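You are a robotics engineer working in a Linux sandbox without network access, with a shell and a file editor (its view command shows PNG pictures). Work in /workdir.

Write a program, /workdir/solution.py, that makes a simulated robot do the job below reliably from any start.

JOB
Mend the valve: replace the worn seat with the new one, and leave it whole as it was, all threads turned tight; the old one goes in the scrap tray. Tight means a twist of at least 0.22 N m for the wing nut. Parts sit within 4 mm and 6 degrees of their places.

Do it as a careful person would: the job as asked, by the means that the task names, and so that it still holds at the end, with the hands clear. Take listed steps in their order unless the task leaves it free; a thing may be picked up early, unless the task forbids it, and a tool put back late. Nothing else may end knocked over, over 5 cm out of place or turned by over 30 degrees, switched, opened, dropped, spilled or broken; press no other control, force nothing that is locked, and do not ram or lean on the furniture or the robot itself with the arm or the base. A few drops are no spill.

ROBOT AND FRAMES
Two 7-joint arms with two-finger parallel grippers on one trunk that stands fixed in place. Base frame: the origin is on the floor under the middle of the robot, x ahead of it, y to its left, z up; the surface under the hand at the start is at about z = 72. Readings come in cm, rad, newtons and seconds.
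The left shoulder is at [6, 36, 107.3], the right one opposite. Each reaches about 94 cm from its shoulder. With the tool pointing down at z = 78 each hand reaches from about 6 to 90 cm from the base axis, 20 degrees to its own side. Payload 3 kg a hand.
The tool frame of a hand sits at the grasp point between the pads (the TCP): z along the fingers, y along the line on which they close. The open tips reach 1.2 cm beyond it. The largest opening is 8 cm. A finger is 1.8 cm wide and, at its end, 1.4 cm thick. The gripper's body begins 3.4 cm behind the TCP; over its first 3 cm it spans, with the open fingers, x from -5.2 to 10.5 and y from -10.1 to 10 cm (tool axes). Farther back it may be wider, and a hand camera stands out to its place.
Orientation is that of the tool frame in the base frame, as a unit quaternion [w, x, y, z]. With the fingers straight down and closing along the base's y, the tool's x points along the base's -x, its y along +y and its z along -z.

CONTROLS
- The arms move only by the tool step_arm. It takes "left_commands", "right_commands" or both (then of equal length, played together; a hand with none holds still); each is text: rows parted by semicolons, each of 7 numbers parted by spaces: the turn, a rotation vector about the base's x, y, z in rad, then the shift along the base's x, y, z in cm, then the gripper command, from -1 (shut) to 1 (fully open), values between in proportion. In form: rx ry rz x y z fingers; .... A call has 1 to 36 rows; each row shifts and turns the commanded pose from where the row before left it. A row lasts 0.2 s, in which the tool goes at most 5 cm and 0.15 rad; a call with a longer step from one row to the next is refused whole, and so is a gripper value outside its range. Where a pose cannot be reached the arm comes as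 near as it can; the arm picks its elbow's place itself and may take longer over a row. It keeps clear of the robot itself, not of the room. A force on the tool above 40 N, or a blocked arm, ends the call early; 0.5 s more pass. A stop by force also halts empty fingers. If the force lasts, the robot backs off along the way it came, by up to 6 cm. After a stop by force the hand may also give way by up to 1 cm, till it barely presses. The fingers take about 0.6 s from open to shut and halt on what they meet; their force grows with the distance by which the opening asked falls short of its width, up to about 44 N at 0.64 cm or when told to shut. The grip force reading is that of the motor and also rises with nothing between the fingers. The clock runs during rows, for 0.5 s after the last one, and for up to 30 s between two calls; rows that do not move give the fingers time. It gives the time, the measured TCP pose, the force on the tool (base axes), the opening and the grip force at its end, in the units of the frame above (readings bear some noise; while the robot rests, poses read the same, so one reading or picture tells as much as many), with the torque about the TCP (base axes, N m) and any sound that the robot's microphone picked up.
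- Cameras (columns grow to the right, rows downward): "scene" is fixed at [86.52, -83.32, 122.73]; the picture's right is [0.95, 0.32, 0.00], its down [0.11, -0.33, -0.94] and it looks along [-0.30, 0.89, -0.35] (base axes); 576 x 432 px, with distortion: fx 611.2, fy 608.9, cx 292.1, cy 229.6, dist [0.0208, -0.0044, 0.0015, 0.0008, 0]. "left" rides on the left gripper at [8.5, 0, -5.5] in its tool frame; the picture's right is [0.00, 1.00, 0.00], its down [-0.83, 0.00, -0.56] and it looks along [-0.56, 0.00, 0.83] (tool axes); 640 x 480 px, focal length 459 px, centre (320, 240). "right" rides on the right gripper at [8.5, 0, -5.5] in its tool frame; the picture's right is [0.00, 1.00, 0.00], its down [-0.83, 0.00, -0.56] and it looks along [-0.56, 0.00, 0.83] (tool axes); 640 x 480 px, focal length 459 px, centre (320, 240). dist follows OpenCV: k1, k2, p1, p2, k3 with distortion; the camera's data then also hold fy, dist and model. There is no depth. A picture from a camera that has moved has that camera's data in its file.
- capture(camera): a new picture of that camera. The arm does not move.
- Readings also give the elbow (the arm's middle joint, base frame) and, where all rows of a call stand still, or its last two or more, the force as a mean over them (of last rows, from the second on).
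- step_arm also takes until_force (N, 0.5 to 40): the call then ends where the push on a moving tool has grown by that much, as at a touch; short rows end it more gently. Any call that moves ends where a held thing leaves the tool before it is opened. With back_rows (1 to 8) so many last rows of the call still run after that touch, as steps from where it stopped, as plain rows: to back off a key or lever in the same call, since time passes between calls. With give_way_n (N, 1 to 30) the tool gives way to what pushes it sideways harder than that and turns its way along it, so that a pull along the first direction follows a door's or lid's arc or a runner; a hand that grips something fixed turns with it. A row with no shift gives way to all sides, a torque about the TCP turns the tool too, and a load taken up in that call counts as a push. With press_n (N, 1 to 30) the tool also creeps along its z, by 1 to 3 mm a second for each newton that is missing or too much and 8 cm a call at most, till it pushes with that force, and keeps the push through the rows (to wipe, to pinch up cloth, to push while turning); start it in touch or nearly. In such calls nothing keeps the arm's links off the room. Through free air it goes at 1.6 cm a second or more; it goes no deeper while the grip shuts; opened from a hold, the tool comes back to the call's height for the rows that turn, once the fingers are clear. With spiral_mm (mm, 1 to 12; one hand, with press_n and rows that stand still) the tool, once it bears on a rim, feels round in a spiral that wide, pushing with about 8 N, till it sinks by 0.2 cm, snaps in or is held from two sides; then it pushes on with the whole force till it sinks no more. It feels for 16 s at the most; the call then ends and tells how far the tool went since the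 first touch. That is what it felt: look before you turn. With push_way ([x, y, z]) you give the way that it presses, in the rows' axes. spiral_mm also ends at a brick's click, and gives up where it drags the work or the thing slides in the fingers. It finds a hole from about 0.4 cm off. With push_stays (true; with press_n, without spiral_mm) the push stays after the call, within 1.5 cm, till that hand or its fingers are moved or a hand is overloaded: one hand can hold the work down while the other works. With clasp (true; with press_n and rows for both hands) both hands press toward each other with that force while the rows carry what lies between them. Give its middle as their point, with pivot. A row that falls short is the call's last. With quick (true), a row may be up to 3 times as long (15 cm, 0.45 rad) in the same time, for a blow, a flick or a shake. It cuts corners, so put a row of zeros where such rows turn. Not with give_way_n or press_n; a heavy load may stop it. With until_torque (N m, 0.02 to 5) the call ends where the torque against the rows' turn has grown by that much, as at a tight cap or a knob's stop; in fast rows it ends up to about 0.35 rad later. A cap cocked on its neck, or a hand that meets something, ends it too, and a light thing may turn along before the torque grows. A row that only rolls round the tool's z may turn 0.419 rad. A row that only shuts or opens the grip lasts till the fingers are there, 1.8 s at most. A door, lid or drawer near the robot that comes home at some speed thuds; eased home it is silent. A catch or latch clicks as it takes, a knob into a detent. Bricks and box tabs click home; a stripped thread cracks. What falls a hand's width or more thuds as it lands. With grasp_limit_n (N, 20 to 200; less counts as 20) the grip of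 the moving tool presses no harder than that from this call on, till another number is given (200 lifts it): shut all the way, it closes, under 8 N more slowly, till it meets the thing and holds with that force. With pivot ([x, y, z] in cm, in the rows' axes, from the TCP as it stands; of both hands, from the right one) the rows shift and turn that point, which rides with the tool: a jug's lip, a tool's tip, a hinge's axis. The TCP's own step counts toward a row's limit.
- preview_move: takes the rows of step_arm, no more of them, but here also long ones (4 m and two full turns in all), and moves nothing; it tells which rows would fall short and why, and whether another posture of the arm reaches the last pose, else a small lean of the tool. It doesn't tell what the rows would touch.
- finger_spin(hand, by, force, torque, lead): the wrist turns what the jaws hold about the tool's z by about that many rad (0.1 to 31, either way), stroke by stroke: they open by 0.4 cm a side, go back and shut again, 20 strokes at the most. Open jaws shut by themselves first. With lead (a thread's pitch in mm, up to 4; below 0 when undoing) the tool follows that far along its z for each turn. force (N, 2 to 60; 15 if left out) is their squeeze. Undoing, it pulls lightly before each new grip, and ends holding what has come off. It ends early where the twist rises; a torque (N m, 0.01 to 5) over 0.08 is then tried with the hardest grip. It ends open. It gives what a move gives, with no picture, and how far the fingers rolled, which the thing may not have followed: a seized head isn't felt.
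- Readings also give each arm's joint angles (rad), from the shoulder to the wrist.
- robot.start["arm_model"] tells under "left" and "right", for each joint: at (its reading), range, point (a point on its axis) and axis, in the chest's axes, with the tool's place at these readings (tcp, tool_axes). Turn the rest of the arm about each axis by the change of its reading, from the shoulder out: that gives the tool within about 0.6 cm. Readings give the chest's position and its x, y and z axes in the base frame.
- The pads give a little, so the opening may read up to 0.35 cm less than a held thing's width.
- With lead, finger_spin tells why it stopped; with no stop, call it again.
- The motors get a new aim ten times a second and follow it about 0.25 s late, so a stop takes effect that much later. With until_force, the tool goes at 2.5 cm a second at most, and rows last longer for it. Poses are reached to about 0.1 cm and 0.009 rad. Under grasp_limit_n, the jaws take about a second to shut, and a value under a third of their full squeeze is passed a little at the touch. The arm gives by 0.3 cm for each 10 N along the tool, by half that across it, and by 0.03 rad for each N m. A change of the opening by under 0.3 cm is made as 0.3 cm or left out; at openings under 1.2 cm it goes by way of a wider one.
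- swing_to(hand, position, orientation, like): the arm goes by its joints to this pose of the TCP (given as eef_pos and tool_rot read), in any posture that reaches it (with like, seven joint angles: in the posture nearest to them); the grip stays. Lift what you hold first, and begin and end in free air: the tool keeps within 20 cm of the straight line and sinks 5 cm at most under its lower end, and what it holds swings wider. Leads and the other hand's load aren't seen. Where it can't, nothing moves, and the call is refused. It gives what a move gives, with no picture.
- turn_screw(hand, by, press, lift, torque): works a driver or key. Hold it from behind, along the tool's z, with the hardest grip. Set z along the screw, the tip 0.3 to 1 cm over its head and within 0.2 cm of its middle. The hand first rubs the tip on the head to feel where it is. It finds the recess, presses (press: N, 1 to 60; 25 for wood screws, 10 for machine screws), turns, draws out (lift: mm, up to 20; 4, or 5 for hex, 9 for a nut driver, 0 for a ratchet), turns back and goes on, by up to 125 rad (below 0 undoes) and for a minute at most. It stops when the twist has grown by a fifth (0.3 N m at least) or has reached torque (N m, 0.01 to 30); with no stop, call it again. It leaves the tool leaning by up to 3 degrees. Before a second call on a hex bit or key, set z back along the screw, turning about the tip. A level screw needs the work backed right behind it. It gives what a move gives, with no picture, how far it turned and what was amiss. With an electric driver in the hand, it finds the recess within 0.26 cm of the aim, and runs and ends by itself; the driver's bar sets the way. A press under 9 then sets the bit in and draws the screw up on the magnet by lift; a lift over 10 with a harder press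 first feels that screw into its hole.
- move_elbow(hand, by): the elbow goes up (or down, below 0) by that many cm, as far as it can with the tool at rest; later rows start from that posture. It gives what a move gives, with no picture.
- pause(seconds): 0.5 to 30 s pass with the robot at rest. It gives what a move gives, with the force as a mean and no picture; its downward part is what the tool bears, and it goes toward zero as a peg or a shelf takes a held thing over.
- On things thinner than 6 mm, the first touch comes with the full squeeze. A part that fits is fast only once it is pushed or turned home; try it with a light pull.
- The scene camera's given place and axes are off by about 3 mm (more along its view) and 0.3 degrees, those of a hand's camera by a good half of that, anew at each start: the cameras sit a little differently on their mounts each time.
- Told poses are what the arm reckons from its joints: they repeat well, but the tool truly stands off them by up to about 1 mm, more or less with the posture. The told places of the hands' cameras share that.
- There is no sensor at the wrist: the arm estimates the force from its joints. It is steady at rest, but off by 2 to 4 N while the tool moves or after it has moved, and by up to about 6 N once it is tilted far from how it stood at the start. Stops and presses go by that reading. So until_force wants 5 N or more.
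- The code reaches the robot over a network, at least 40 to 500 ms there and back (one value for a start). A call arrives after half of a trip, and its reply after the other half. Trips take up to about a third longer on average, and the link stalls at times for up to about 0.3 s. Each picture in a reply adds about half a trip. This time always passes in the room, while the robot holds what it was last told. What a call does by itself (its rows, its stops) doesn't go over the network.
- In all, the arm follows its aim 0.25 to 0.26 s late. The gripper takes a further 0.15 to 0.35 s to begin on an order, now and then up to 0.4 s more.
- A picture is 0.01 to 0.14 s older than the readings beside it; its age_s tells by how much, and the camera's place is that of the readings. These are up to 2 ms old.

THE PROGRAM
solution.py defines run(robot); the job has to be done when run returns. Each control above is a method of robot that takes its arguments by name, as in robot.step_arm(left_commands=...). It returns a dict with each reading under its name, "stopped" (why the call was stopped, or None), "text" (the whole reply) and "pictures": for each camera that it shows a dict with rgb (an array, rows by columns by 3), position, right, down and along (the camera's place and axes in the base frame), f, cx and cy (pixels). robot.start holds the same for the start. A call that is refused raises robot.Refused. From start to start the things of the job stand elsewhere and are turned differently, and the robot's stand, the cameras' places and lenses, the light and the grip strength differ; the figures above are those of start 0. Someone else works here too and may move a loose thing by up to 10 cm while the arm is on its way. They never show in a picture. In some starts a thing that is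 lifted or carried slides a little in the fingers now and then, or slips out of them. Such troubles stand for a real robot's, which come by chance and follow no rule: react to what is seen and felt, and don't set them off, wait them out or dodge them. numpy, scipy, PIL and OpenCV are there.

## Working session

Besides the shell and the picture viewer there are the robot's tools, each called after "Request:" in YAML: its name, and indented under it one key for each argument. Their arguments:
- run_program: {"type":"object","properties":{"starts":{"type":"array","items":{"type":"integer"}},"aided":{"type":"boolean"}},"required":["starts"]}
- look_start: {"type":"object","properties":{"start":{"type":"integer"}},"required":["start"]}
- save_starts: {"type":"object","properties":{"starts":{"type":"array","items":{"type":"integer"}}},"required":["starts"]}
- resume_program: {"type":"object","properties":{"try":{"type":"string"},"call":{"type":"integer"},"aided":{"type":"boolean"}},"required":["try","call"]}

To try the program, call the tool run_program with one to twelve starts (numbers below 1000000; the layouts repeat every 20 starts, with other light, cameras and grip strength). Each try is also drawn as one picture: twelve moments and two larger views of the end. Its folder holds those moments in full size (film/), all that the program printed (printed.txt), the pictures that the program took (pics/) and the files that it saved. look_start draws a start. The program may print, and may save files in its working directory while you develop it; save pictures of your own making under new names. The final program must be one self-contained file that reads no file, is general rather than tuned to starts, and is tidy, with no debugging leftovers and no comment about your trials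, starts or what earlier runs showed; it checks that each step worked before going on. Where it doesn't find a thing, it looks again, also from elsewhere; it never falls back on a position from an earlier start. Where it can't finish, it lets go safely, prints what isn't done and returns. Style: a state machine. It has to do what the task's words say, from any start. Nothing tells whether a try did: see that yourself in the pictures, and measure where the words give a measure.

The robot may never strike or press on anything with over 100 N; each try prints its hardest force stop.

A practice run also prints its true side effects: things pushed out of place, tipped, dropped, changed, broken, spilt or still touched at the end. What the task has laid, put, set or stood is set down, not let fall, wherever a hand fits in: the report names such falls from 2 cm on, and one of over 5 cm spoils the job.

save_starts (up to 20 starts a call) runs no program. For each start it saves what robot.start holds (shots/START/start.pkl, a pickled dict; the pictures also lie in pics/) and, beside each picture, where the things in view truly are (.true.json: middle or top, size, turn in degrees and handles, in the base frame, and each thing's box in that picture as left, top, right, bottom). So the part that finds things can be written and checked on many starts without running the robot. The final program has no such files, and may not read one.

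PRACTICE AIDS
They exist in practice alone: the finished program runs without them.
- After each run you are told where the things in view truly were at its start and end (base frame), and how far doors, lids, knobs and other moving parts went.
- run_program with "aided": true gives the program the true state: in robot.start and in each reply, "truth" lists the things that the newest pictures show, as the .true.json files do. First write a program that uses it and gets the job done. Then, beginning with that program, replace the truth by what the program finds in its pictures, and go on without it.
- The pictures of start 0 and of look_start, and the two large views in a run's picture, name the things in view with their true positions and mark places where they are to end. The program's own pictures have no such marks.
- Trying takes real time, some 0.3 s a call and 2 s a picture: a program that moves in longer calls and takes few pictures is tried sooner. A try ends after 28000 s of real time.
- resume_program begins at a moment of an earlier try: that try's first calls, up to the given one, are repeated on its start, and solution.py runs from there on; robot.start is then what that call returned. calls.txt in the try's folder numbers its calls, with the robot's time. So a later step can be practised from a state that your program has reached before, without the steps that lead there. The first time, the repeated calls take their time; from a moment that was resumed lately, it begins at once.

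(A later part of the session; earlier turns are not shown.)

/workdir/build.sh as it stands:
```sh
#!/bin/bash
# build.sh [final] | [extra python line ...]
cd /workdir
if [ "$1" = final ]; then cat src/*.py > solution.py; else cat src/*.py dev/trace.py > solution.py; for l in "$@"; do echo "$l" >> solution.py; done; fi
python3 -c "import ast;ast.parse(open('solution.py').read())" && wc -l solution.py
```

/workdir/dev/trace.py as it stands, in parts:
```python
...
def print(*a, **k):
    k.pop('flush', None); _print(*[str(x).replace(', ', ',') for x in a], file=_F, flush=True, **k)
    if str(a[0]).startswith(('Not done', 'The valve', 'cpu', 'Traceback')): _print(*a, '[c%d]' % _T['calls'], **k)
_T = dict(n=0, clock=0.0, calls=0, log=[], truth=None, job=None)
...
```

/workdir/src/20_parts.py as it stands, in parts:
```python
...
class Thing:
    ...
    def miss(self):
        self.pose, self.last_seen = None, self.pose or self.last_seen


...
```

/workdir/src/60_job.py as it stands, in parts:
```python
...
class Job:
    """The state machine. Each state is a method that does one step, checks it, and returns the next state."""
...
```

Request:
run_program:
  starts: [1,2,4,9,10,13]
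  aided: true

```text
start 1: the program ran to its end; ended at 376 s after 172 calls; force stops 0; side effects: none; picture: runs/023_start1/film.png
truly, at the start (base frame, cm): new seat middle [60.9, 3.9, 72.8], turned -5.0 degrees; valve barrel middle [70.6, -4.2, 79.0], turned -45.0 degrees; stem guide middle [70.6, -4.2, 82.0], turned -45.0 degrees; outlet cover middle [70.6, -4.2, 84.9], turned -45.0 degrees; wing nut middle [66.0, 0.5, 84.3], turned -45.0 degrees; wing nut middle [75.3, -8.8, 84.3], turned -45.0 degrees; scrap tray middle [46.2, 8.4, 73.2], turned -63.0 degrees
truly, at the end (base frame, cm): new seat middle [60.9, 3.9, 72.8], turned -5.0 degrees; valve poppet middle [56.5, -16.8, 75.2], turned -55.0 degrees; valve barrel middle [46.0, -6.3, 74.5], turned -35.0 degrees; stem guide middle [59.9, 16.0, 73.0], turned -25.0 degrees; outlet cover middle [78.9, -20.1, 74.6], turned 45.0 degrees; wing nut middle [55.5, -9.5, 73.2], turned 1.0 degrees; wing nut middle [62.9, -16.9, 73.2], turned -100.0 degrees; worn seat middle [70.6, -4.2, 77.3], turned -45.0 degrees; scrap tray middle [46.2, 8.4, 73.2], turned -63.0 degrees; test cube middle [84.4, -46.2, 74.5], turned -48.0 degrees; leaflet middle [88.1, 15.5, 85.3], turned -52.0 degrees
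cpu 10 s, clock 376, calls 172, troubles 0 [c172]

start 2: the program ran to its end; ended at 365 s after 172 calls; force stops 0; side effects: none; picture: runs/023_start2/film.png
truly, at the start (base frame, cm): new seat middle [55.7, -16.2, 72.8], turned -113.0 degrees; valve barrel middle [70.6, -11.2, 79.0], turned -45.0 degrees; stem guide middle [70.6, -11.2, 82.0], turned -45.0 degrees; outlet cover middle [70.6, -11.2, 84.9], turned -45.0 degrees; wing nut middle [66.0, -6.6, 84.3], turned -45.0 degrees; wing nut middle [75.3, -15.9, 84.3], turned -45.0 degrees; scrap top [49.8, 4.0, 72.4], turned -56.0 degrees; scrap tray middle [49.8, 4.0, 73.2], turned -56.0 degrees
truly, at the end (base frame, cm): new seat middle [55.7, -16.2, 72.8], turned -113.0 degrees; valve poppet middle [65.0, -34.5, 75.2], turned -65.0 degrees; valve barrel middle [71.3, 3.6, 74.5], turned -34.0 degrees; stem guide middle [45.9, -11.2, 73.0], turned -34.0 degrees; outlet cover middle [81.9, -30.2, 74.6], turned 76.0 degrees; wing nut middle [71.3, -30.3, 73.2], turned -55.0 degrees; wing nut middle [63.9, -24.9, 73.2], turned -95.0 degrees; worn seat middle [70.6, -11.2, 77.3], turned -45.0 degrees; scrap top [49.8, 4.0, 72.4], turned -56.0 degrees; scrap tray middle [49.8, 4.0, 73.2], turned -56.0 degrees; curing tray middle [106.1, -47.8, 75.7], turned -45.0 degrees; leaflet middle [92.8, 0.9, 85.3], turned -58.0 degrees
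cpu 10 s, clock 365, calls 172, troubles 0 [c172]

start 4: the program ran to its end; ended at 392 s after 172 calls; force stops 0; side effects: none; picture: runs/023_start4/film.png
truly, at the start (base frame, cm): new seat middle [64.1, -26.7, 72.8], turned 23.0 degrees; valve barrel middle [70.6, -18.3, 79.0], turned -45.0 degrees; stem guide middle [70.6, -18.3, 82.0], turned -45.0 degrees; outlet cover middle [70.6, -18.3, 84.9], turned -45.0 degrees; wing nut middle [66.0, -13.6, 84.3], turned -45.0 degrees; wing nut middle [75.3, -23.0, 84.3], turned -45.0 degrees; scrap top [55.5, -5.6, 72.4], turned -31.0 degrees; scrap tray middle [55.5, -5.6, 73.2], turned -31.0 degrees
truly, at the end (base frame, cm): new seat middle [64.1, -26.7, 72.8], turned 23.0 degrees; valve poppet middle [82.0, -26.8, 75.2], turned -135.0 degrees; valve barrel middle [43.8, -16.3, 74.5], turned -35.0 degrees; stem guide middle [54.4, -31.1, 73.0], turned -54.0 degrees; outlet cover middle [69.3, -39.5, 74.6], turned -15.0 degrees; wing nut middle [53.5, -21.5, 73.2], turned -10.0 degrees; wing nut middle [82.0, -33.1, 73.2], turned -22.0 degrees; worn seat middle [70.7, -18.3, 77.3], turned -45.0 degrees; scrap top [55.5, -5.6, 72.4], turned -31.0 degrees; leaflet middle [88.3, -8.5, 85.3], turned -48.0 degrees; scrap tray middle [55.5, -5.6, 73.2], turned -31.0 degrees; curing tray middle [106.1, -54.9, 75.7], turned -45.0 degrees
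cpu 13 s, clock 392, calls 172, troubles 0 [c172]

start 9: the program ran to its end; ended at 374 s after 174 calls; force stops 0; side effects: none; picture: runs/023_start9/film.png
truly, at the start (base frame, cm): new seat middle [53.3, 49.3, 72.8], turned 66.0 degrees; valve barrel middle [62.9, 42.0, 79.0], turned 0.0 degrees; stem guide middle [62.9, 42.0, 82.0], turned 0.0 degrees; outlet cover middle [62.9, 42.0, 84.9], turned 0.0 degrees; wing nut middle [56.3, 42.0, 84.3], turned 0.0 degrees; wing nut middle [69.5, 42.0, 84.3], turned 0.0 degrees; scrap top [45.6, 29.6, 72.4], turned -34.0 degrees; leaflet middle [59.5, 69.2, 85.3], turned -3.0 degrees; scrap tray middle [45.6, 29.6, 73.2], turned -34.0 degrees
truly, at the end (base frame, cm): new seat middle [53.3, 49.3, 72.8], turned 66.0 degrees; valve poppet middle [66.5, 54.4, 75.2], turned 30.0 degrees; valve barrel middle [81.4, 30.5, 74.5], turned -9.0 degrees; stem guide middle [42.4, 46.9, 73.0], turned 12.0 degrees; outlet cover middle [81.5, 49.9, 74.6], turned 0.0 degrees; wing nut middle [60.3, 26.0, 73.2], turned 56.0 degrees; wing nut middle [81.4, 40.9, 73.2], turned 32.0 degrees; worn seat middle [62.9, 42.0, 77.3], turned 0.0 degrees; scrap top [45.6, 29.6, 72.4], turned -34.0 degrees; leaflet middle [59.5, 69.2, 85.3], turned -3.0 degrees; scrap tray middle [45.6, 29.6, 73.2], turned -34.0 degrees
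cpu 11 s, clock 374, calls 174, troubles 0 [c174]

start 10: the program ran to its end; ended at 413 s after 172 calls; force stops 0; side effects: none; picture: runs/023_start10/film.png
truly, at the start (base frame, cm): new seat middle [70.3, -23.0, 72.8], turned 147.0 degrees; valve barrel middle [70.6, -4.2, 79.0], turned -45.0 degrees; stem guide middle [70.6, -4.2, 82.0], turned -45.0 degrees; outlet cover middle [70.6, -4.2, 84.9], turned -45.0 degrees; wing nut middle [66.0, 0.5, 84.3], turned -45.0 degrees; wing nut middle [75.3, -8.8, 84.3], turned -45.0 degrees; scrap top [56.6, 4.9, 72.4], turned -175.0 degrees; leaflet middle [84.6, 15.3, 85.3], turned -45.0 degrees; scrap tray middle [56.6, 4.9, 73.2], turned -175.0 degrees
truly, at the end (base frame, cm): new seat middle [70.3, -23.0, 72.8], turned 147.0 degrees; valve poppet middle [60.8, -8.5, 75.2], turned -25.0 degrees; valve barrel middle [56.4, -16.9, 74.5], turned -75.0 degrees; stem guide middle [80.8, -20.1, 73.0], turned -76.0 degrees; outlet cover middle [41.7, -1.9, 74.6], turned -45.0 degrees; wing nut middle [54.4, -10.4, 73.2], turned -2.0 degrees; wing nut middle [61.8, -15.8, 73.2], turned -101.0 degrees; worn seat middle [70.6, -4.2, 77.3], turned -45.0 degrees; scrap top [56.6, 4.9, 72.4], turned -175.0 degrees; scrap tray middle [56.6, 4.9, 73.2], turned -175.0 degrees; leaflet middle [84.6, 15.3, 85.3], turned -45.0 degrees
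cpu 12 s, clock 413, calls 172, troubles 0 [c172]

start 13: the program ran to its end; ended at 376 s after 171 calls; force stops 0; side effects: cv poppet is still touched; picture: runs/023_start13/film.png
truly, at the start (base frame, cm): new seat middle [69.8, -17.7, 72.8], turned 130.0 degrees; valve barrel middle [70.6, -4.2, 79.0], turned -45.0 degrees; stem guide middle [70.6, -4.2, 82.0], turned -45.0 degrees; outlet cover middle [70.6, -4.2, 84.9], turned -45.0 degrees; wing nut middle [66.0, 0.5, 84.3], turned -45.0 degrees; wing nut middle [75.3, -8.8, 84.3], turned -45.0 degrees; scrap top [56.5, 5.6, 72.4], turned -45.0 degrees; scrap tray middle [56.5, 5.6, 73.2], turned -45.0 degrees; leaflet middle [85.8, 16.9, 85.3], turned -61.0 degrees
truly, at the end (base frame, cm): new seat middle [69.8, -17.7, 72.8], turned 130.0 degrees; valve poppet middle [57.6, 20.2, 75.2], turned -25.0 degrees; valve barrel middle [43.8, -4.2, 74.5], turned -33.0 degrees; stem guide middle [61.7, -24.3, 73.0], turned -53.0 degrees; outlet cover middle [79.8, -27.5, 74.6], turned 13.0 degrees; wing nut middle [53.4, -9.4, 73.2], turned 8.0 degrees; wing nut middle [60.7, -12.6, 73.2], turned -123.0 degrees; worn seat middle [70.6, -4.1, 77.3], turned -45.0 degrees; scrap top [56.5, 5.6, 72.4], turned -45.0 degrees; scrap tray middle [56.5, 5.6, 73.2], turned -45.0 degrees; leaflet middle [85.8, 16.9, 85.3], turned -61.0 degrees
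cpu 11 s, clock 376, calls 171, troubles 1 [c171]
```

```bash
cd /workdir && for d in runs/023_*; do echo $d; grep "Sides\|Trouble\|make_room" $d/trace.txt | cut -c1-120; grep -A2 "turn_over" $d/trace.txt | grep -o " [lr] n.*\|^$" | sed 's/ p\[.*roll\([-0-9.]*\) w.*joints/ \1 /' ; done
```

```text
runs/023_start1
Sides: new seat up 0.92 down 0.90 [([60.9,3.9,72.8],-5.0,0)]
runs/023_start10
Sides: new seat up 0.93 down 0.92 [([70.3,-23.0,72.8],147.0,0)]
runs/023_start13
Sides: new seat up 0.90 down 0.92 [([69.8,-17.7,72.8],130.0,0)]
Trouble: the cover slipped out of the fingers.
runs/023_start2
Sides: new seat up 0.91 down 0.92 [([55.7,-16.2,72.8],-113.0,0)]
runs/023_start4
Sides: new seat up 0.84 down 0.86 [([64.1,-26.7,72.8],23.0,0)]
runs/023_start9
Sides: new seat up 0.91 down 0.92 [([53.3,49.3,72.8],66.0,0)]
```

```bash
cd /workdir && cat > tmp/flip.py <<'E'
def _fchoose(s):
    p = s.bench.new
    if not p.pose: s.part = p; return s.seek
    n = _T['flip'] = _T.get('flip', 0) + 1
    if n in (1, 3): p.shape = p.shapes[1]; p.place = 'askew'; s.part, s.goal = p, 'bench'; return s.locate
    if n in (2, 4): p.miss(); s.part = p; return s.seek
    return None
_fchoose.__name__ = 'pick'
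Job.choose = _fchoose
STOP_IF = lambda s, st: _T['calls'] > 150
E
./build.sh "$(cat tmp/flip.py)"
```

```text
2226 solution.py
```

Request:
run_program:
  starts: [2,4,9,13,15,19]
  aided: true

```text
start 2: the program ran to its end; ended at 200 s after 110 calls; force stops 0; side effects: none; picture: runs/024_start2/film.png
truly, at the start (base frame, cm): new seat middle [55.7, -16.2, 72.8], turned -113.0 degrees; valve barrel middle [70.6, -11.2, 79.0], turned -45.0 degrees; stem guide middle [70.6, -11.2, 82.0], turned -45.0 degrees; outlet cover middle [70.6, -11.2, 84.9], turned -45.0 degrees; wing nut middle [66.0, -6.6, 84.3], turned -45.0 degrees; wing nut middle [75.3, -15.9, 84.3], turned -45.0 degrees; scrap top [49.8, 4.0, 72.4], turned -56.0 degrees; scrap tray middle [49.8, 4.0, 73.2], turned -56.0 degrees
truly, at the end (base frame, cm): new seat middle [61.9, 8.8, 72.8], turned -44.0 degrees; valve barrel middle [70.6, -11.2, 79.0], turned -45.0 degrees; stem guide middle [70.6, -11.2, 82.0], turned -45.0 degrees; outlet cover middle [70.6, -11.2, 84.9], turned -45.0 degrees; wing nut middle [66.0, -6.6, 84.3], turned -45.0 degrees; wing nut middle [75.3, -15.9, 84.3], turned -45.0 degrees; scrap top [49.8, 4.0, 72.4], turned -56.0 degrees; scrap tray middle [49.8, 4.0, 73.2], turned -56.0 degrees; leaflet middle [92.8, 0.9, 85.3], turned -58.0 degrees
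cpu 16 s, clock 200, calls 110, troubles 4 [c110]

start 4: the program ran to its end; ended at 159 s after 78 calls; force stops 0; side effects: none; picture: runs/024_start4/film.png
truly, at the start (base frame, cm): new seat middle [64.1, -26.7, 72.8], turned 23.0 degrees; valve barrel middle [70.6, -18.3, 79.0], turned -45.0 degrees; stem guide middle [70.6, -18.3, 82.0], turned -45.0 degrees; outlet cover middle [70.6, -18.3, 84.9], turned -45.0 degrees; wing nut middle [66.0, -13.6, 84.3], turned -45.0 degrees; wing nut middle [75.3, -23.0, 84.3], turned -45.0 degrees; scrap top [55.5, -5.6, 72.4], turned -31.0 degrees; scrap tray middle [55.5, -5.6, 73.2], turned -31.0 degrees
truly, at the end (base frame, cm): new seat middle [51.1, -23.6, 72.8], turned -10.0 degrees; valve barrel middle [70.6, -18.3, 79.0], turned -45.0 degrees; outlet cover middle [70.6, -18.3, 84.9], turned -45.0 degrees; wing nut middle [66.0, -13.6, 84.3], turned -45.0 degrees; wing nut middle [75.3, -23.0, 84.3], turned -45.0 degrees; scrap top [55.5, -5.6, 72.4], turned -31.0 degrees; scrap tray middle [55.5, -5.6, 73.2], turned -31.0 degrees; leaflet middle [88.3, -8.5, 85.3], turned -48.0 degrees
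cpu 10 s, clock 158, calls 78, troubles 0 [c78]

start 9: the program ran to its end; ended at 162 s after 92 calls; force stops 0; side effects: none; picture: runs/024_start9/film.png
truly, at the start (base frame, cm): new seat middle [53.3, 49.3, 72.8], turned 66.0 degrees; valve barrel middle [62.9, 42.0, 79.0], turned 0.0 degrees; stem guide middle [62.9, 42.0, 82.0], turned 0.0 degrees; outlet cover middle [62.9, 42.0, 84.9], turned 0.0 degrees; wing nut middle [56.3, 42.0, 84.3], turned 0.0 degrees; wing nut middle [69.5, 42.0, 84.3], turned 0.0 degrees; scrap top [45.6, 29.6, 72.4], turned -34.0 degrees; leaflet middle [59.5, 69.2, 85.3], turned -3.0 degrees; scrap tray middle [45.6, 29.6, 73.2], turned -34.0 degrees
truly, at the end (base frame, cm): new seat middle [60.3, 24.4, 72.8], turned -15.0 degrees; valve barrel middle [62.9, 42.0, 79.0], turned 0.0 degrees; stem guide middle [62.9, 42.0, 82.0], turned 0.0 degrees; outlet cover middle [62.9, 42.0, 84.9], turned 0.0 degrees; wing nut middle [56.3, 42.0, 84.3], turned 0.0 degrees; wing nut middle [69.5, 42.0, 84.3], turned 0.0 degrees; scrap top [45.6, 29.6, 72.4], turned -34.0 degrees; scrap tray middle [45.6, 29.6, 73.2], turned -34.0 degrees; test cube middle [102.3, 22.0, 74.5], turned -3.0 degrees; leaflet middle [59.5, 69.2, 85.3], turned -3.0 degrees
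cpu 15 s, clock 162, calls 92, troubles 4 [c92]

start 13: the program ran to its end; ended at 151 s after 78 calls; force stops 1, the hardest at 40 N; side effects: none; picture: runs/024_start13/film.png
truly, at the start (base frame, cm): new seat middle [69.8, -17.7, 72.8], turned 130.0 degrees; valve barrel middle [70.6, -4.2, 79.0], turned -45.0 degrees; stem guide middle [70.6, -4.2, 82.0], turned -45.0 degrees; outlet cover middle [70.6, -4.2, 84.9], turned -45.0 degrees; wing nut middle [66.0, 0.5, 84.3], turned -45.0 degrees; wing nut middle [75.3, -8.8, 84.3], turned -45.0 degrees; scrap top [56.5, 5.6, 72.4], turned -45.0 degrees; scrap tray middle [56.5, 5.6, 73.2], turned -45.0 degrees; leaflet middle [85.8, 16.9, 85.3], turned -61.0 degrees
truly, at the end (base frame, cm): new seat middle [48.0, -8.5, 72.8], turned 110.0 degrees; valve barrel middle [70.6, -4.2, 79.0], turned -45.0 degrees; stem guide middle [70.6, -4.2, 82.0], turned -45.0 degrees; outlet cover middle [70.6, -4.2, 84.9], turned -45.0 degrees; wing nut middle [66.0, 0.5, 84.3], turned -45.0 degrees; wing nut middle [75.3, -8.8, 84.3], turned -45.0 degrees; scrap top [56.5, 5.6, 72.4], turned -45.0 degrees; scrap tray middle [56.5, 5.6, 73.2], turned -45.0 degrees; leaflet middle [85.8, 16.9, 85.3], turned -61.0 degrees
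cpu 11 s, clock 151, calls 78, troubles 0 [c78]

start 15: the program ran to its end; ended at 160 s after 69 calls; force stops 0; side effects: none; picture: runs/024_start15/film.png
truly, at the start (base frame, cm): new seat middle [75.0, -15.4, 72.8], turned -28.0 degrees; valve barrel middle [67.1, -7.7, 79.0], turned -45.0 degrees; stem guide middle [67.1, -7.7, 82.0], turned -45.0 degrees; outlet cover middle [67.1, -7.7, 84.9], turned -45.0 degrees; wing nut middle [62.4, -3.0, 84.3], turned -45.0 degrees; wing nut middle [71.8, -12.4, 84.3], turned -45.0 degrees; scrap top [51.4, -0.3, 72.4], turned -44.0 degrees
truly, at the end (base frame, cm): new seat middle [55.1, -18.5, 72.8], turned 102.0 degrees; valve barrel middle [67.1, -7.7, 79.0], turned -45.0 degrees; stem guide middle [67.1, -7.7, 82.0], turned -45.0 degrees; outlet cover middle [67.1, -7.7, 84.9], turned -45.0 degrees; wing nut middle [62.4, -3.0, 84.3], turned -45.0 degrees; wing nut middle [71.8, -12.4, 84.3], turned -45.0 degrees; scrap top [51.4, -0.3, 72.4], turned -44.0 degrees; scrap tray middle [51.4, -0.3, 73.2], turned -44.0 degrees; test cube middle [80.8, -49.7, 74.5], turned -48.0 degrees; leaflet middle [84.7, 13.5, 85.3], turned -43.0 degrees
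cpu 66 s, clock 160, calls 69, troubles 0 [c69]

start 19: the program ran to its end; ended at 152 s after 79 calls; force stops 0; side effects: none; picture: runs/024_start19/film.png
truly, at the start (base frame, cm): new seat middle [78.9, -22.0, 72.8], turned 146.0 degrees; valve barrel middle [70.6, -11.2, 79.0], turned -45.0 degrees; stem guide middle [70.6, -11.2, 82.0], turned -45.0 degrees; outlet cover middle [70.6, -11.2, 84.9], turned -45.0 degrees; wing nut middle [66.0, -6.6, 84.3], turned -45.0 degrees; wing nut middle [75.3, -15.9, 84.3], turned -45.0 degrees; leaflet middle [84.1, 9.9, 85.3], turned -45.0 degrees; test cube middle [84.4, -53.2, 74.5], turned -48.0 degrees
truly, at the end (base frame, cm): new seat middle [53.5, -16.5, 72.8], turned 53.0 degrees; valve barrel middle [70.6, -11.2, 79.0], turned -45.0 degrees; stem guide middle [70.6, -11.2, 82.0], turned -45.0 degrees; outlet cover middle [70.6, -11.2, 84.9], turned -45.0 degrees; wing nut middle [66.0, -6.6, 84.3], turned -45.0 degrees; wing nut middle [75.3, -15.9, 84.3], turned -45.0 degrees; scrap tray middle [53.6, 4.3, 73.2], turned -73.0 degrees; leaflet middle [84.1, 9.9, 85.3], turned -45.0 degrees
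cpu 11 s, clock 152, calls 79, troubles 0 [c79]
```

```bash
cd /workdir && for d in runs/024_*; do echo $d; grep "Sides\|Trouble\|make_room" $d/trace.txt | cut -c1-120; grep -A2 "turn_over" $d/trace.txt | grep -o " [lr] n.*\|^$" | sed 's/ p\[.*roll\([-0-9.]*\) w.*joints/ \1 /' ; done
```

```text
runs/024_start13
Sides: new seat up 0.72 down 0.91 [([47.9,-8.4,72.8],-155.0,180)]
Sides: new seat up 0.90 down 0.90 [([48.0,-8.5,72.8],110.0,0)]
 r n28  -0.42 [0.1,0.1,0.3,2.4,1.9,1.3,-1.3] j7roll-0.51
 l n14  1.98 [0.3,0.0,-0.2,2.5,1.7,1.5,0.3] j7roll1.08
 r n26  -0.42 [-0.2,0.1,0.6,2.4,1.9,1.3,-1.3] j7roll-0.51
 l n14  1.99 [0.3,0.0,-0.1,2.5,1.7,1.5,0.3] j7roll1.08
runs/024_start15
Sides: new seat up 0.90 down 0.92 [([75.0,-24.1,72.8],-32.0,0)]
Sides: new seat up 0.90 down 0.92 [([75.0,-24.1,72.8],-32.0,0)]
Sides: new seat up 0.70 down 0.88 [([55.1,-18.5,72.8],102.0,180)]
 r n39  -0.42 [0.1,0.1,0.3,2.4,1.9,1.3,-1.3] j7roll-0.50
 l n14  1.99 [0.4,0.0,-0.2,2.5,1.7,1.5,0.3] j7roll1.09
runs/024_start19
Sides: new seat up 0.67 down 0.84 [([53.4,-16.5,73.0],-102.0,177)]
Sides: new seat up 0.89 down 0.92 [([53.5,-16.5,72.8],53.0,0)]
 r n37  -0.42 [-0.1,0.1,0.5,2.4,1.9,1.3,-1.3] j7roll-0.51
 l n14  1.99 [0.3,0.0,-0.1,2.5,1.7,1.5,0.3] j7roll1.09
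 r n24  -0.42 [-0.5,0.2,0.9,2.4,1.8,1.2,-1.3] j7roll-0.52
 l n14  2.00 [0.3,0.0,-0.1,2.5,1.7,1.5,0.3] j7roll1.09
runs/024_start2
Trouble: the new seat met something on its way down.
Trouble: the new seat met something on its way down.
Sides: new seat up 0.58 down 0.67 [([58.8,16.2,72.8],38.0,180)]
Trouble: the new seat met something on its way down.
Trouble: the new seat is not where it seemed to be.
Sides: new seat up 0.69 down 0.70 [([61.9,8.8,72.8],-44.0,0)]
 r n23  -0.41 [0.6,0.1,-0.3,2.4,1.9,1.4,-1.3] j7roll-0.49
 l n14  1.98 [0.4,0.1,-0.3,2.5,1.7,1.5,0.3] j7roll1.08
 r n28  -0.41 [-0.4,0.2,0.8,2.4,1.8,1.3,-1.3] j7roll-0.53
 l n14  1.98 [0.1,0.0,0.1,2.5,1.7,1.5,0.3] j7roll1.08
runs/024_start4
Sides: new seat up 0.73 down 0.92 [([51.1,-23.7,72.8],-58.0,180)]
Sides: new seat up 0.92 down 0.92 [([51.1,-23.6,72.8],-10.0,0)]
 r n27  -0.43 [0.4,0.1,-0.0,2.4,1.9,1.3,-1.3] j7roll-0.49
 l n14  2.00 [0.8,0.0,-0.6,2.5,1.7,1.5,0.3] j7roll1.09
 r n23  -0.43 [0.2,0.1,0.2,2.4,1.9,1.3,-1.3] j7roll-0.49
 l n14  2.00 [1.1,0.1,-1.0,2.5,1.7,1.5,0.3] j7roll1.10
runs/024_start9
Trouble: the right hand did not get through (stopped in row 2 (right hand): the arm was blocked (forearm on something ou
Trouble: the new seat does not show where it was put.
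Sides: new seat up 0.89 down 0.93 [([60.4,24.4,72.8],159.0,0)]
Sides: new seat up 0.89 down 0.93 [([60.4,24.4,72.8],159.0,0)]
Trouble: the right hand did not get through (stopped in row 2 (right hand): the arm was blocked (forearm on something ou
Trouble: the new seat does not show where it was put.
Sides: new seat up 0.90 down 0.93 [([60.3,24.4,72.8],-15.0,0)]
Sides: new seat up 0.89 down 0.93 [([60.3,24.4,72.8],-15.0,0)]
 l n36  1.99 [-0.9,0.4,1.4,2.4,1.7,1.0,0.2] j7roll1.00
```

```bash
cd /workdir && grep -B6 -A5 "stopped in row" runs/024_start9/trace.txt | cut -c1-260 | head -16; echo; grep -B5 -A3 "passed its limit" runs/024_start13/trace.txt | cut -c1-200; echo; grep -m1 -B16 -A2 "met something" runs/024_start2/trace.txt | cut -c1-150; grep -m1 "^== c0\|right_eef" runs/024_start9/trace.txt; cat shots/9/pics/*scene*.true.json | python3 -c "
import json,sys
d=json.load(sys.stdin); print([(t['name'],t.get('centre') or t.get('top'),t.get('size')) for t in (d if isinstance(d,list) else d['things'])])"
```

```text
      c19 t38 l n15 f8 p[53.26,49.42,73.41] err[-0.02,0.03,-0.07] roll-0.96 w5.51 F[-1,-1,1] M0.14
      c20 t40 l n2  p[53.25,49.42,73.43] err[-0.03,0.03,-0.05] roll-0.96 w4.09 F[-1,-1,1] M0.14
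== c20 t40 lift new seat bench
      c21 t42 l n6 f30 p[53.24,49.44,75.94] err[-0.04,0.05,-0.04] roll-0.95 w4.09 F[0,-1,0] M-0.02
== c21 t42 turn_over new seat bench
      c22 t50 l n36  p[47.96,-0.05,103.87] err[-0.05,-0.05,-0.05] roll1.99 w4.09 F[1,-2,4] M-0.06 pitch-1.29 joints[-0.9,0.4,1.4,2.4,1.7,1.0,0.2] j7roll1.00
      ! 23 ['the right forearm leant on something,up to 32 N','stopped in row 5 (right hand): the arm was blocked (forearm on something outside); the commanded pose is now the measured one']
      c23 t52 r n12  p[41.83,-29.96,108.6] err[0.08,0.07,-0.05] roll-0.91 w7.99 F[1,2,-1] M-0.16 STOP
      ! 24 ['the right forearm leant on something,up to 13 N']
      c24 t52 r n2  p[41.83,-29.95,108.59] err[0.08,0.08,-0.06] roll-0.91 w7.99 F[1,2,-1] M-0.16
      ! 25 ['the right forearm leant on something,up to 38 N','hardest press of base,trunk or arm so far: 33 N','stopped in row 2 (right hand): the arm was blocked (forearm on something outside); the commanded pose is now the measured one']
      c25 t54 r n3  p[41.79,-30.18,109.3] err[0.06,0.07,0.03] roll-0.91 w7.99 F[0,4,1] M-0.17 STOP
Trouble: the right hand did not get through (stopped in row 2 (right hand): the arm was blocked (forearm on something outside); the commanded pose is now the measured one).
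== c25 t54 back_off new seat bench
      ! 26 ['the right forearm leant on something,up to 23 N','hardest press of base,trunk or arm so far: 33 N']
      c26 t56 l n7 f20 p[47.95,-0.04,106.85] err[-0.03,-0.02,-0.05] roll2.06 w4.09 F[0,-1,5] M-0.06 pitch-1.28 joints[-1.0,0.4,1.5,2.4,1.7,1.0,0.3] j7roll1.07

== c15 t31 locate new seat bench
      c16 t35 r n14  p[69.84,-17.65,80.07] err[0.02,0.12,0.02] roll-0.18 w5.50 F[-1,1,1] M0.00
    sight c17 new seat 0.89 [69.83,-17.82,71.6] yaw-0 tilt0.9 d[0.0,-0.05,-0.03] [([69.8,-17.7,72.8],130.0,0)]
      c18 t36 r n1  p[69.87,-17.88,80.07] err[0.04,-0.06,0.05] roll-0.18 w5.50 F[-2,-1,2] M-0.02
== c18 t36 grasp new seat bench
      ! 19 ['stopped in row 15 (right hand): the force on the tool passed its limit at 40 N (the readings are from after the stop); the commanded pose is now the measured one']
      c19 t40 r n15 f8 p[69.82,-17.93,73.24] err[-0.01,-0.11,-0.0] roll-0.18 w5.50 F[0,0,0] M-0.02 STOP
      c20 t42 r n2  p[69.82,-17.92,73.25] err[-0.01,-0.1,0.01] roll-0.18 w4.06 F[0,0,0] M-0.03
== c20 t42 lift new seat bench

      c23 t50 l n14  p[48.0,8.92,103.56] err[-0.02,-0.08,0.02] roll1.98 w8.00 F[0,4,2] M0.27 pitch-1.29 joints[0.4,0.1,-0.3,2.5,1.7,1.5,0.3] j7roll1.0
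    hold c24 new seat 0.77 [-0.04,-0.06,1.83] d[-0.08,-0.06,0.13] rot[0.0,-0.9,-0.4] [([48.0,0.4,103.5],-180.0,90)]
      c25 t51 l n2  p[48.09,5.18,103.44] err[-0.04,0.02,-0.07] roll1.98 w8.00 F[-1,4,4] M0.26 pitch-1.29 joints[0.5,0.1,-0.2,2.5,1.8,1.4,0.3] j7roll1.
      c26 t53 l n8 f12 p[48.12,1.62,103.43] err[-0.01,-0.04,-0.08] roll1.98 w8.00 F[-1,7,2] M0.31 pitch-1.29 joints[0.5,0.1,-0.2,2.4,1.9,1.4,0.3] j7ro
      c27 t55 l n2  p[48.08,1.63,103.42] err[-0.05,-0.03,-0.09] roll1.98 w4.09 F[-2,7,2] M0.28 pitch-1.29 joints[0.5,0.1,-0.2,2.4,1.9,1.4,0.3] j7roll1
      c28 t57 r n2  p[48.08,0.01,103.55] err[0.03,0.0,0.0] roll-0.41 w8.00 F[0,-1,3] M0.03 pitch0.29 joints[0.6,0.1,-0.3,2.4,1.9,1.4,-1.3] j7roll-0.49
      c29 t58 r n4  p[48.03,-8.95,103.55] err[-0.02,0.04,-0.0] roll-0.41 w8.00 F[0,0,3] M0.00 pitch0.29 joints[0.5,0.1,-0.4,2.5,1.7,1.5,-1.3] j7roll-0
      c30 t61 r n12  p[40.02,-36.03,109.55] err[0.0,-0.03,0.01] roll-0.79 w8.00 F[-1,4,-1] M0.00
== c30 t61 carry new seat bench
      c31 t66 l n17  p[44.84,-12.15,79.87] err[-0.08,-0.01,-0.05] roll2.00 w4.09 F[0,0,2] M0.03
    hold c32 new seat 0.12 [0.08,-0.07,1.39] d[0.0,0.0,0.0] rot[0.0,0.0,0.0] [([44.7,-12.1,78.7],43.0,180)]
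    clutter 5
      c33 t67 l n1  p[44.87,-12.13,79.9] err[-0.05,0.01,-0.02] roll2.00 w4.09 F[0,1,2] M0.06
== c33 t67 set_down new seat bench
      c34 t70 l n28 f6 p[44.92,-12.11,74.01] err[0.01,0.03,0.0] roll2.00 w4.09 F[0,2,1] M0.09 STOP
    hold c35 new seat 0.12 [0.08,-0.07,1.39] d[0.0,0.0,0.0] rot[0.0,0.0,0.0] [([44.8,-12.1,72.8],43.0,180)]
Trouble: the new seat met something on its way down.
== c35 t70 back_off new seat bench
      c36 t73 l n7 f20 p[44.9,-12.15,77.01] err[-0.01,-0.01,0.0] roll2.00 w4.09 F[-1,0,-2] M0.01
== c0 t0 find_valve  
[('new seat', [53.3, 49.3, 72.8], [4.2, 4.2, 1.6]), ('valve barrel', [62.9, 42.0, 79.0], [5.6, 5.6, 5.0]), ('stem guide', [62.9, 42.0, 82.0], [5.6, 5.6, 2.1]), ('outlet cover', [62.9, 42.0, 84.9], [16.0, 5.6, 5.2]), ('wing nut', [56.3, 42.0, 84.3], [4.2, 1.8, 2.5]), ('wing nut', [69.5, 42.0, 84.3], [4.2, 1.8, 2.5]), ('scrap', [45.6, 29.6, 72.4], [9.4, 11.4]), ('leaflet', [59.5, 69.2, 85.3], [42.0, 19.3, 26.5]), ('scrap tray', [45.6, 29.6, 73.2], [10.0, 12.0, 2.5])]
```

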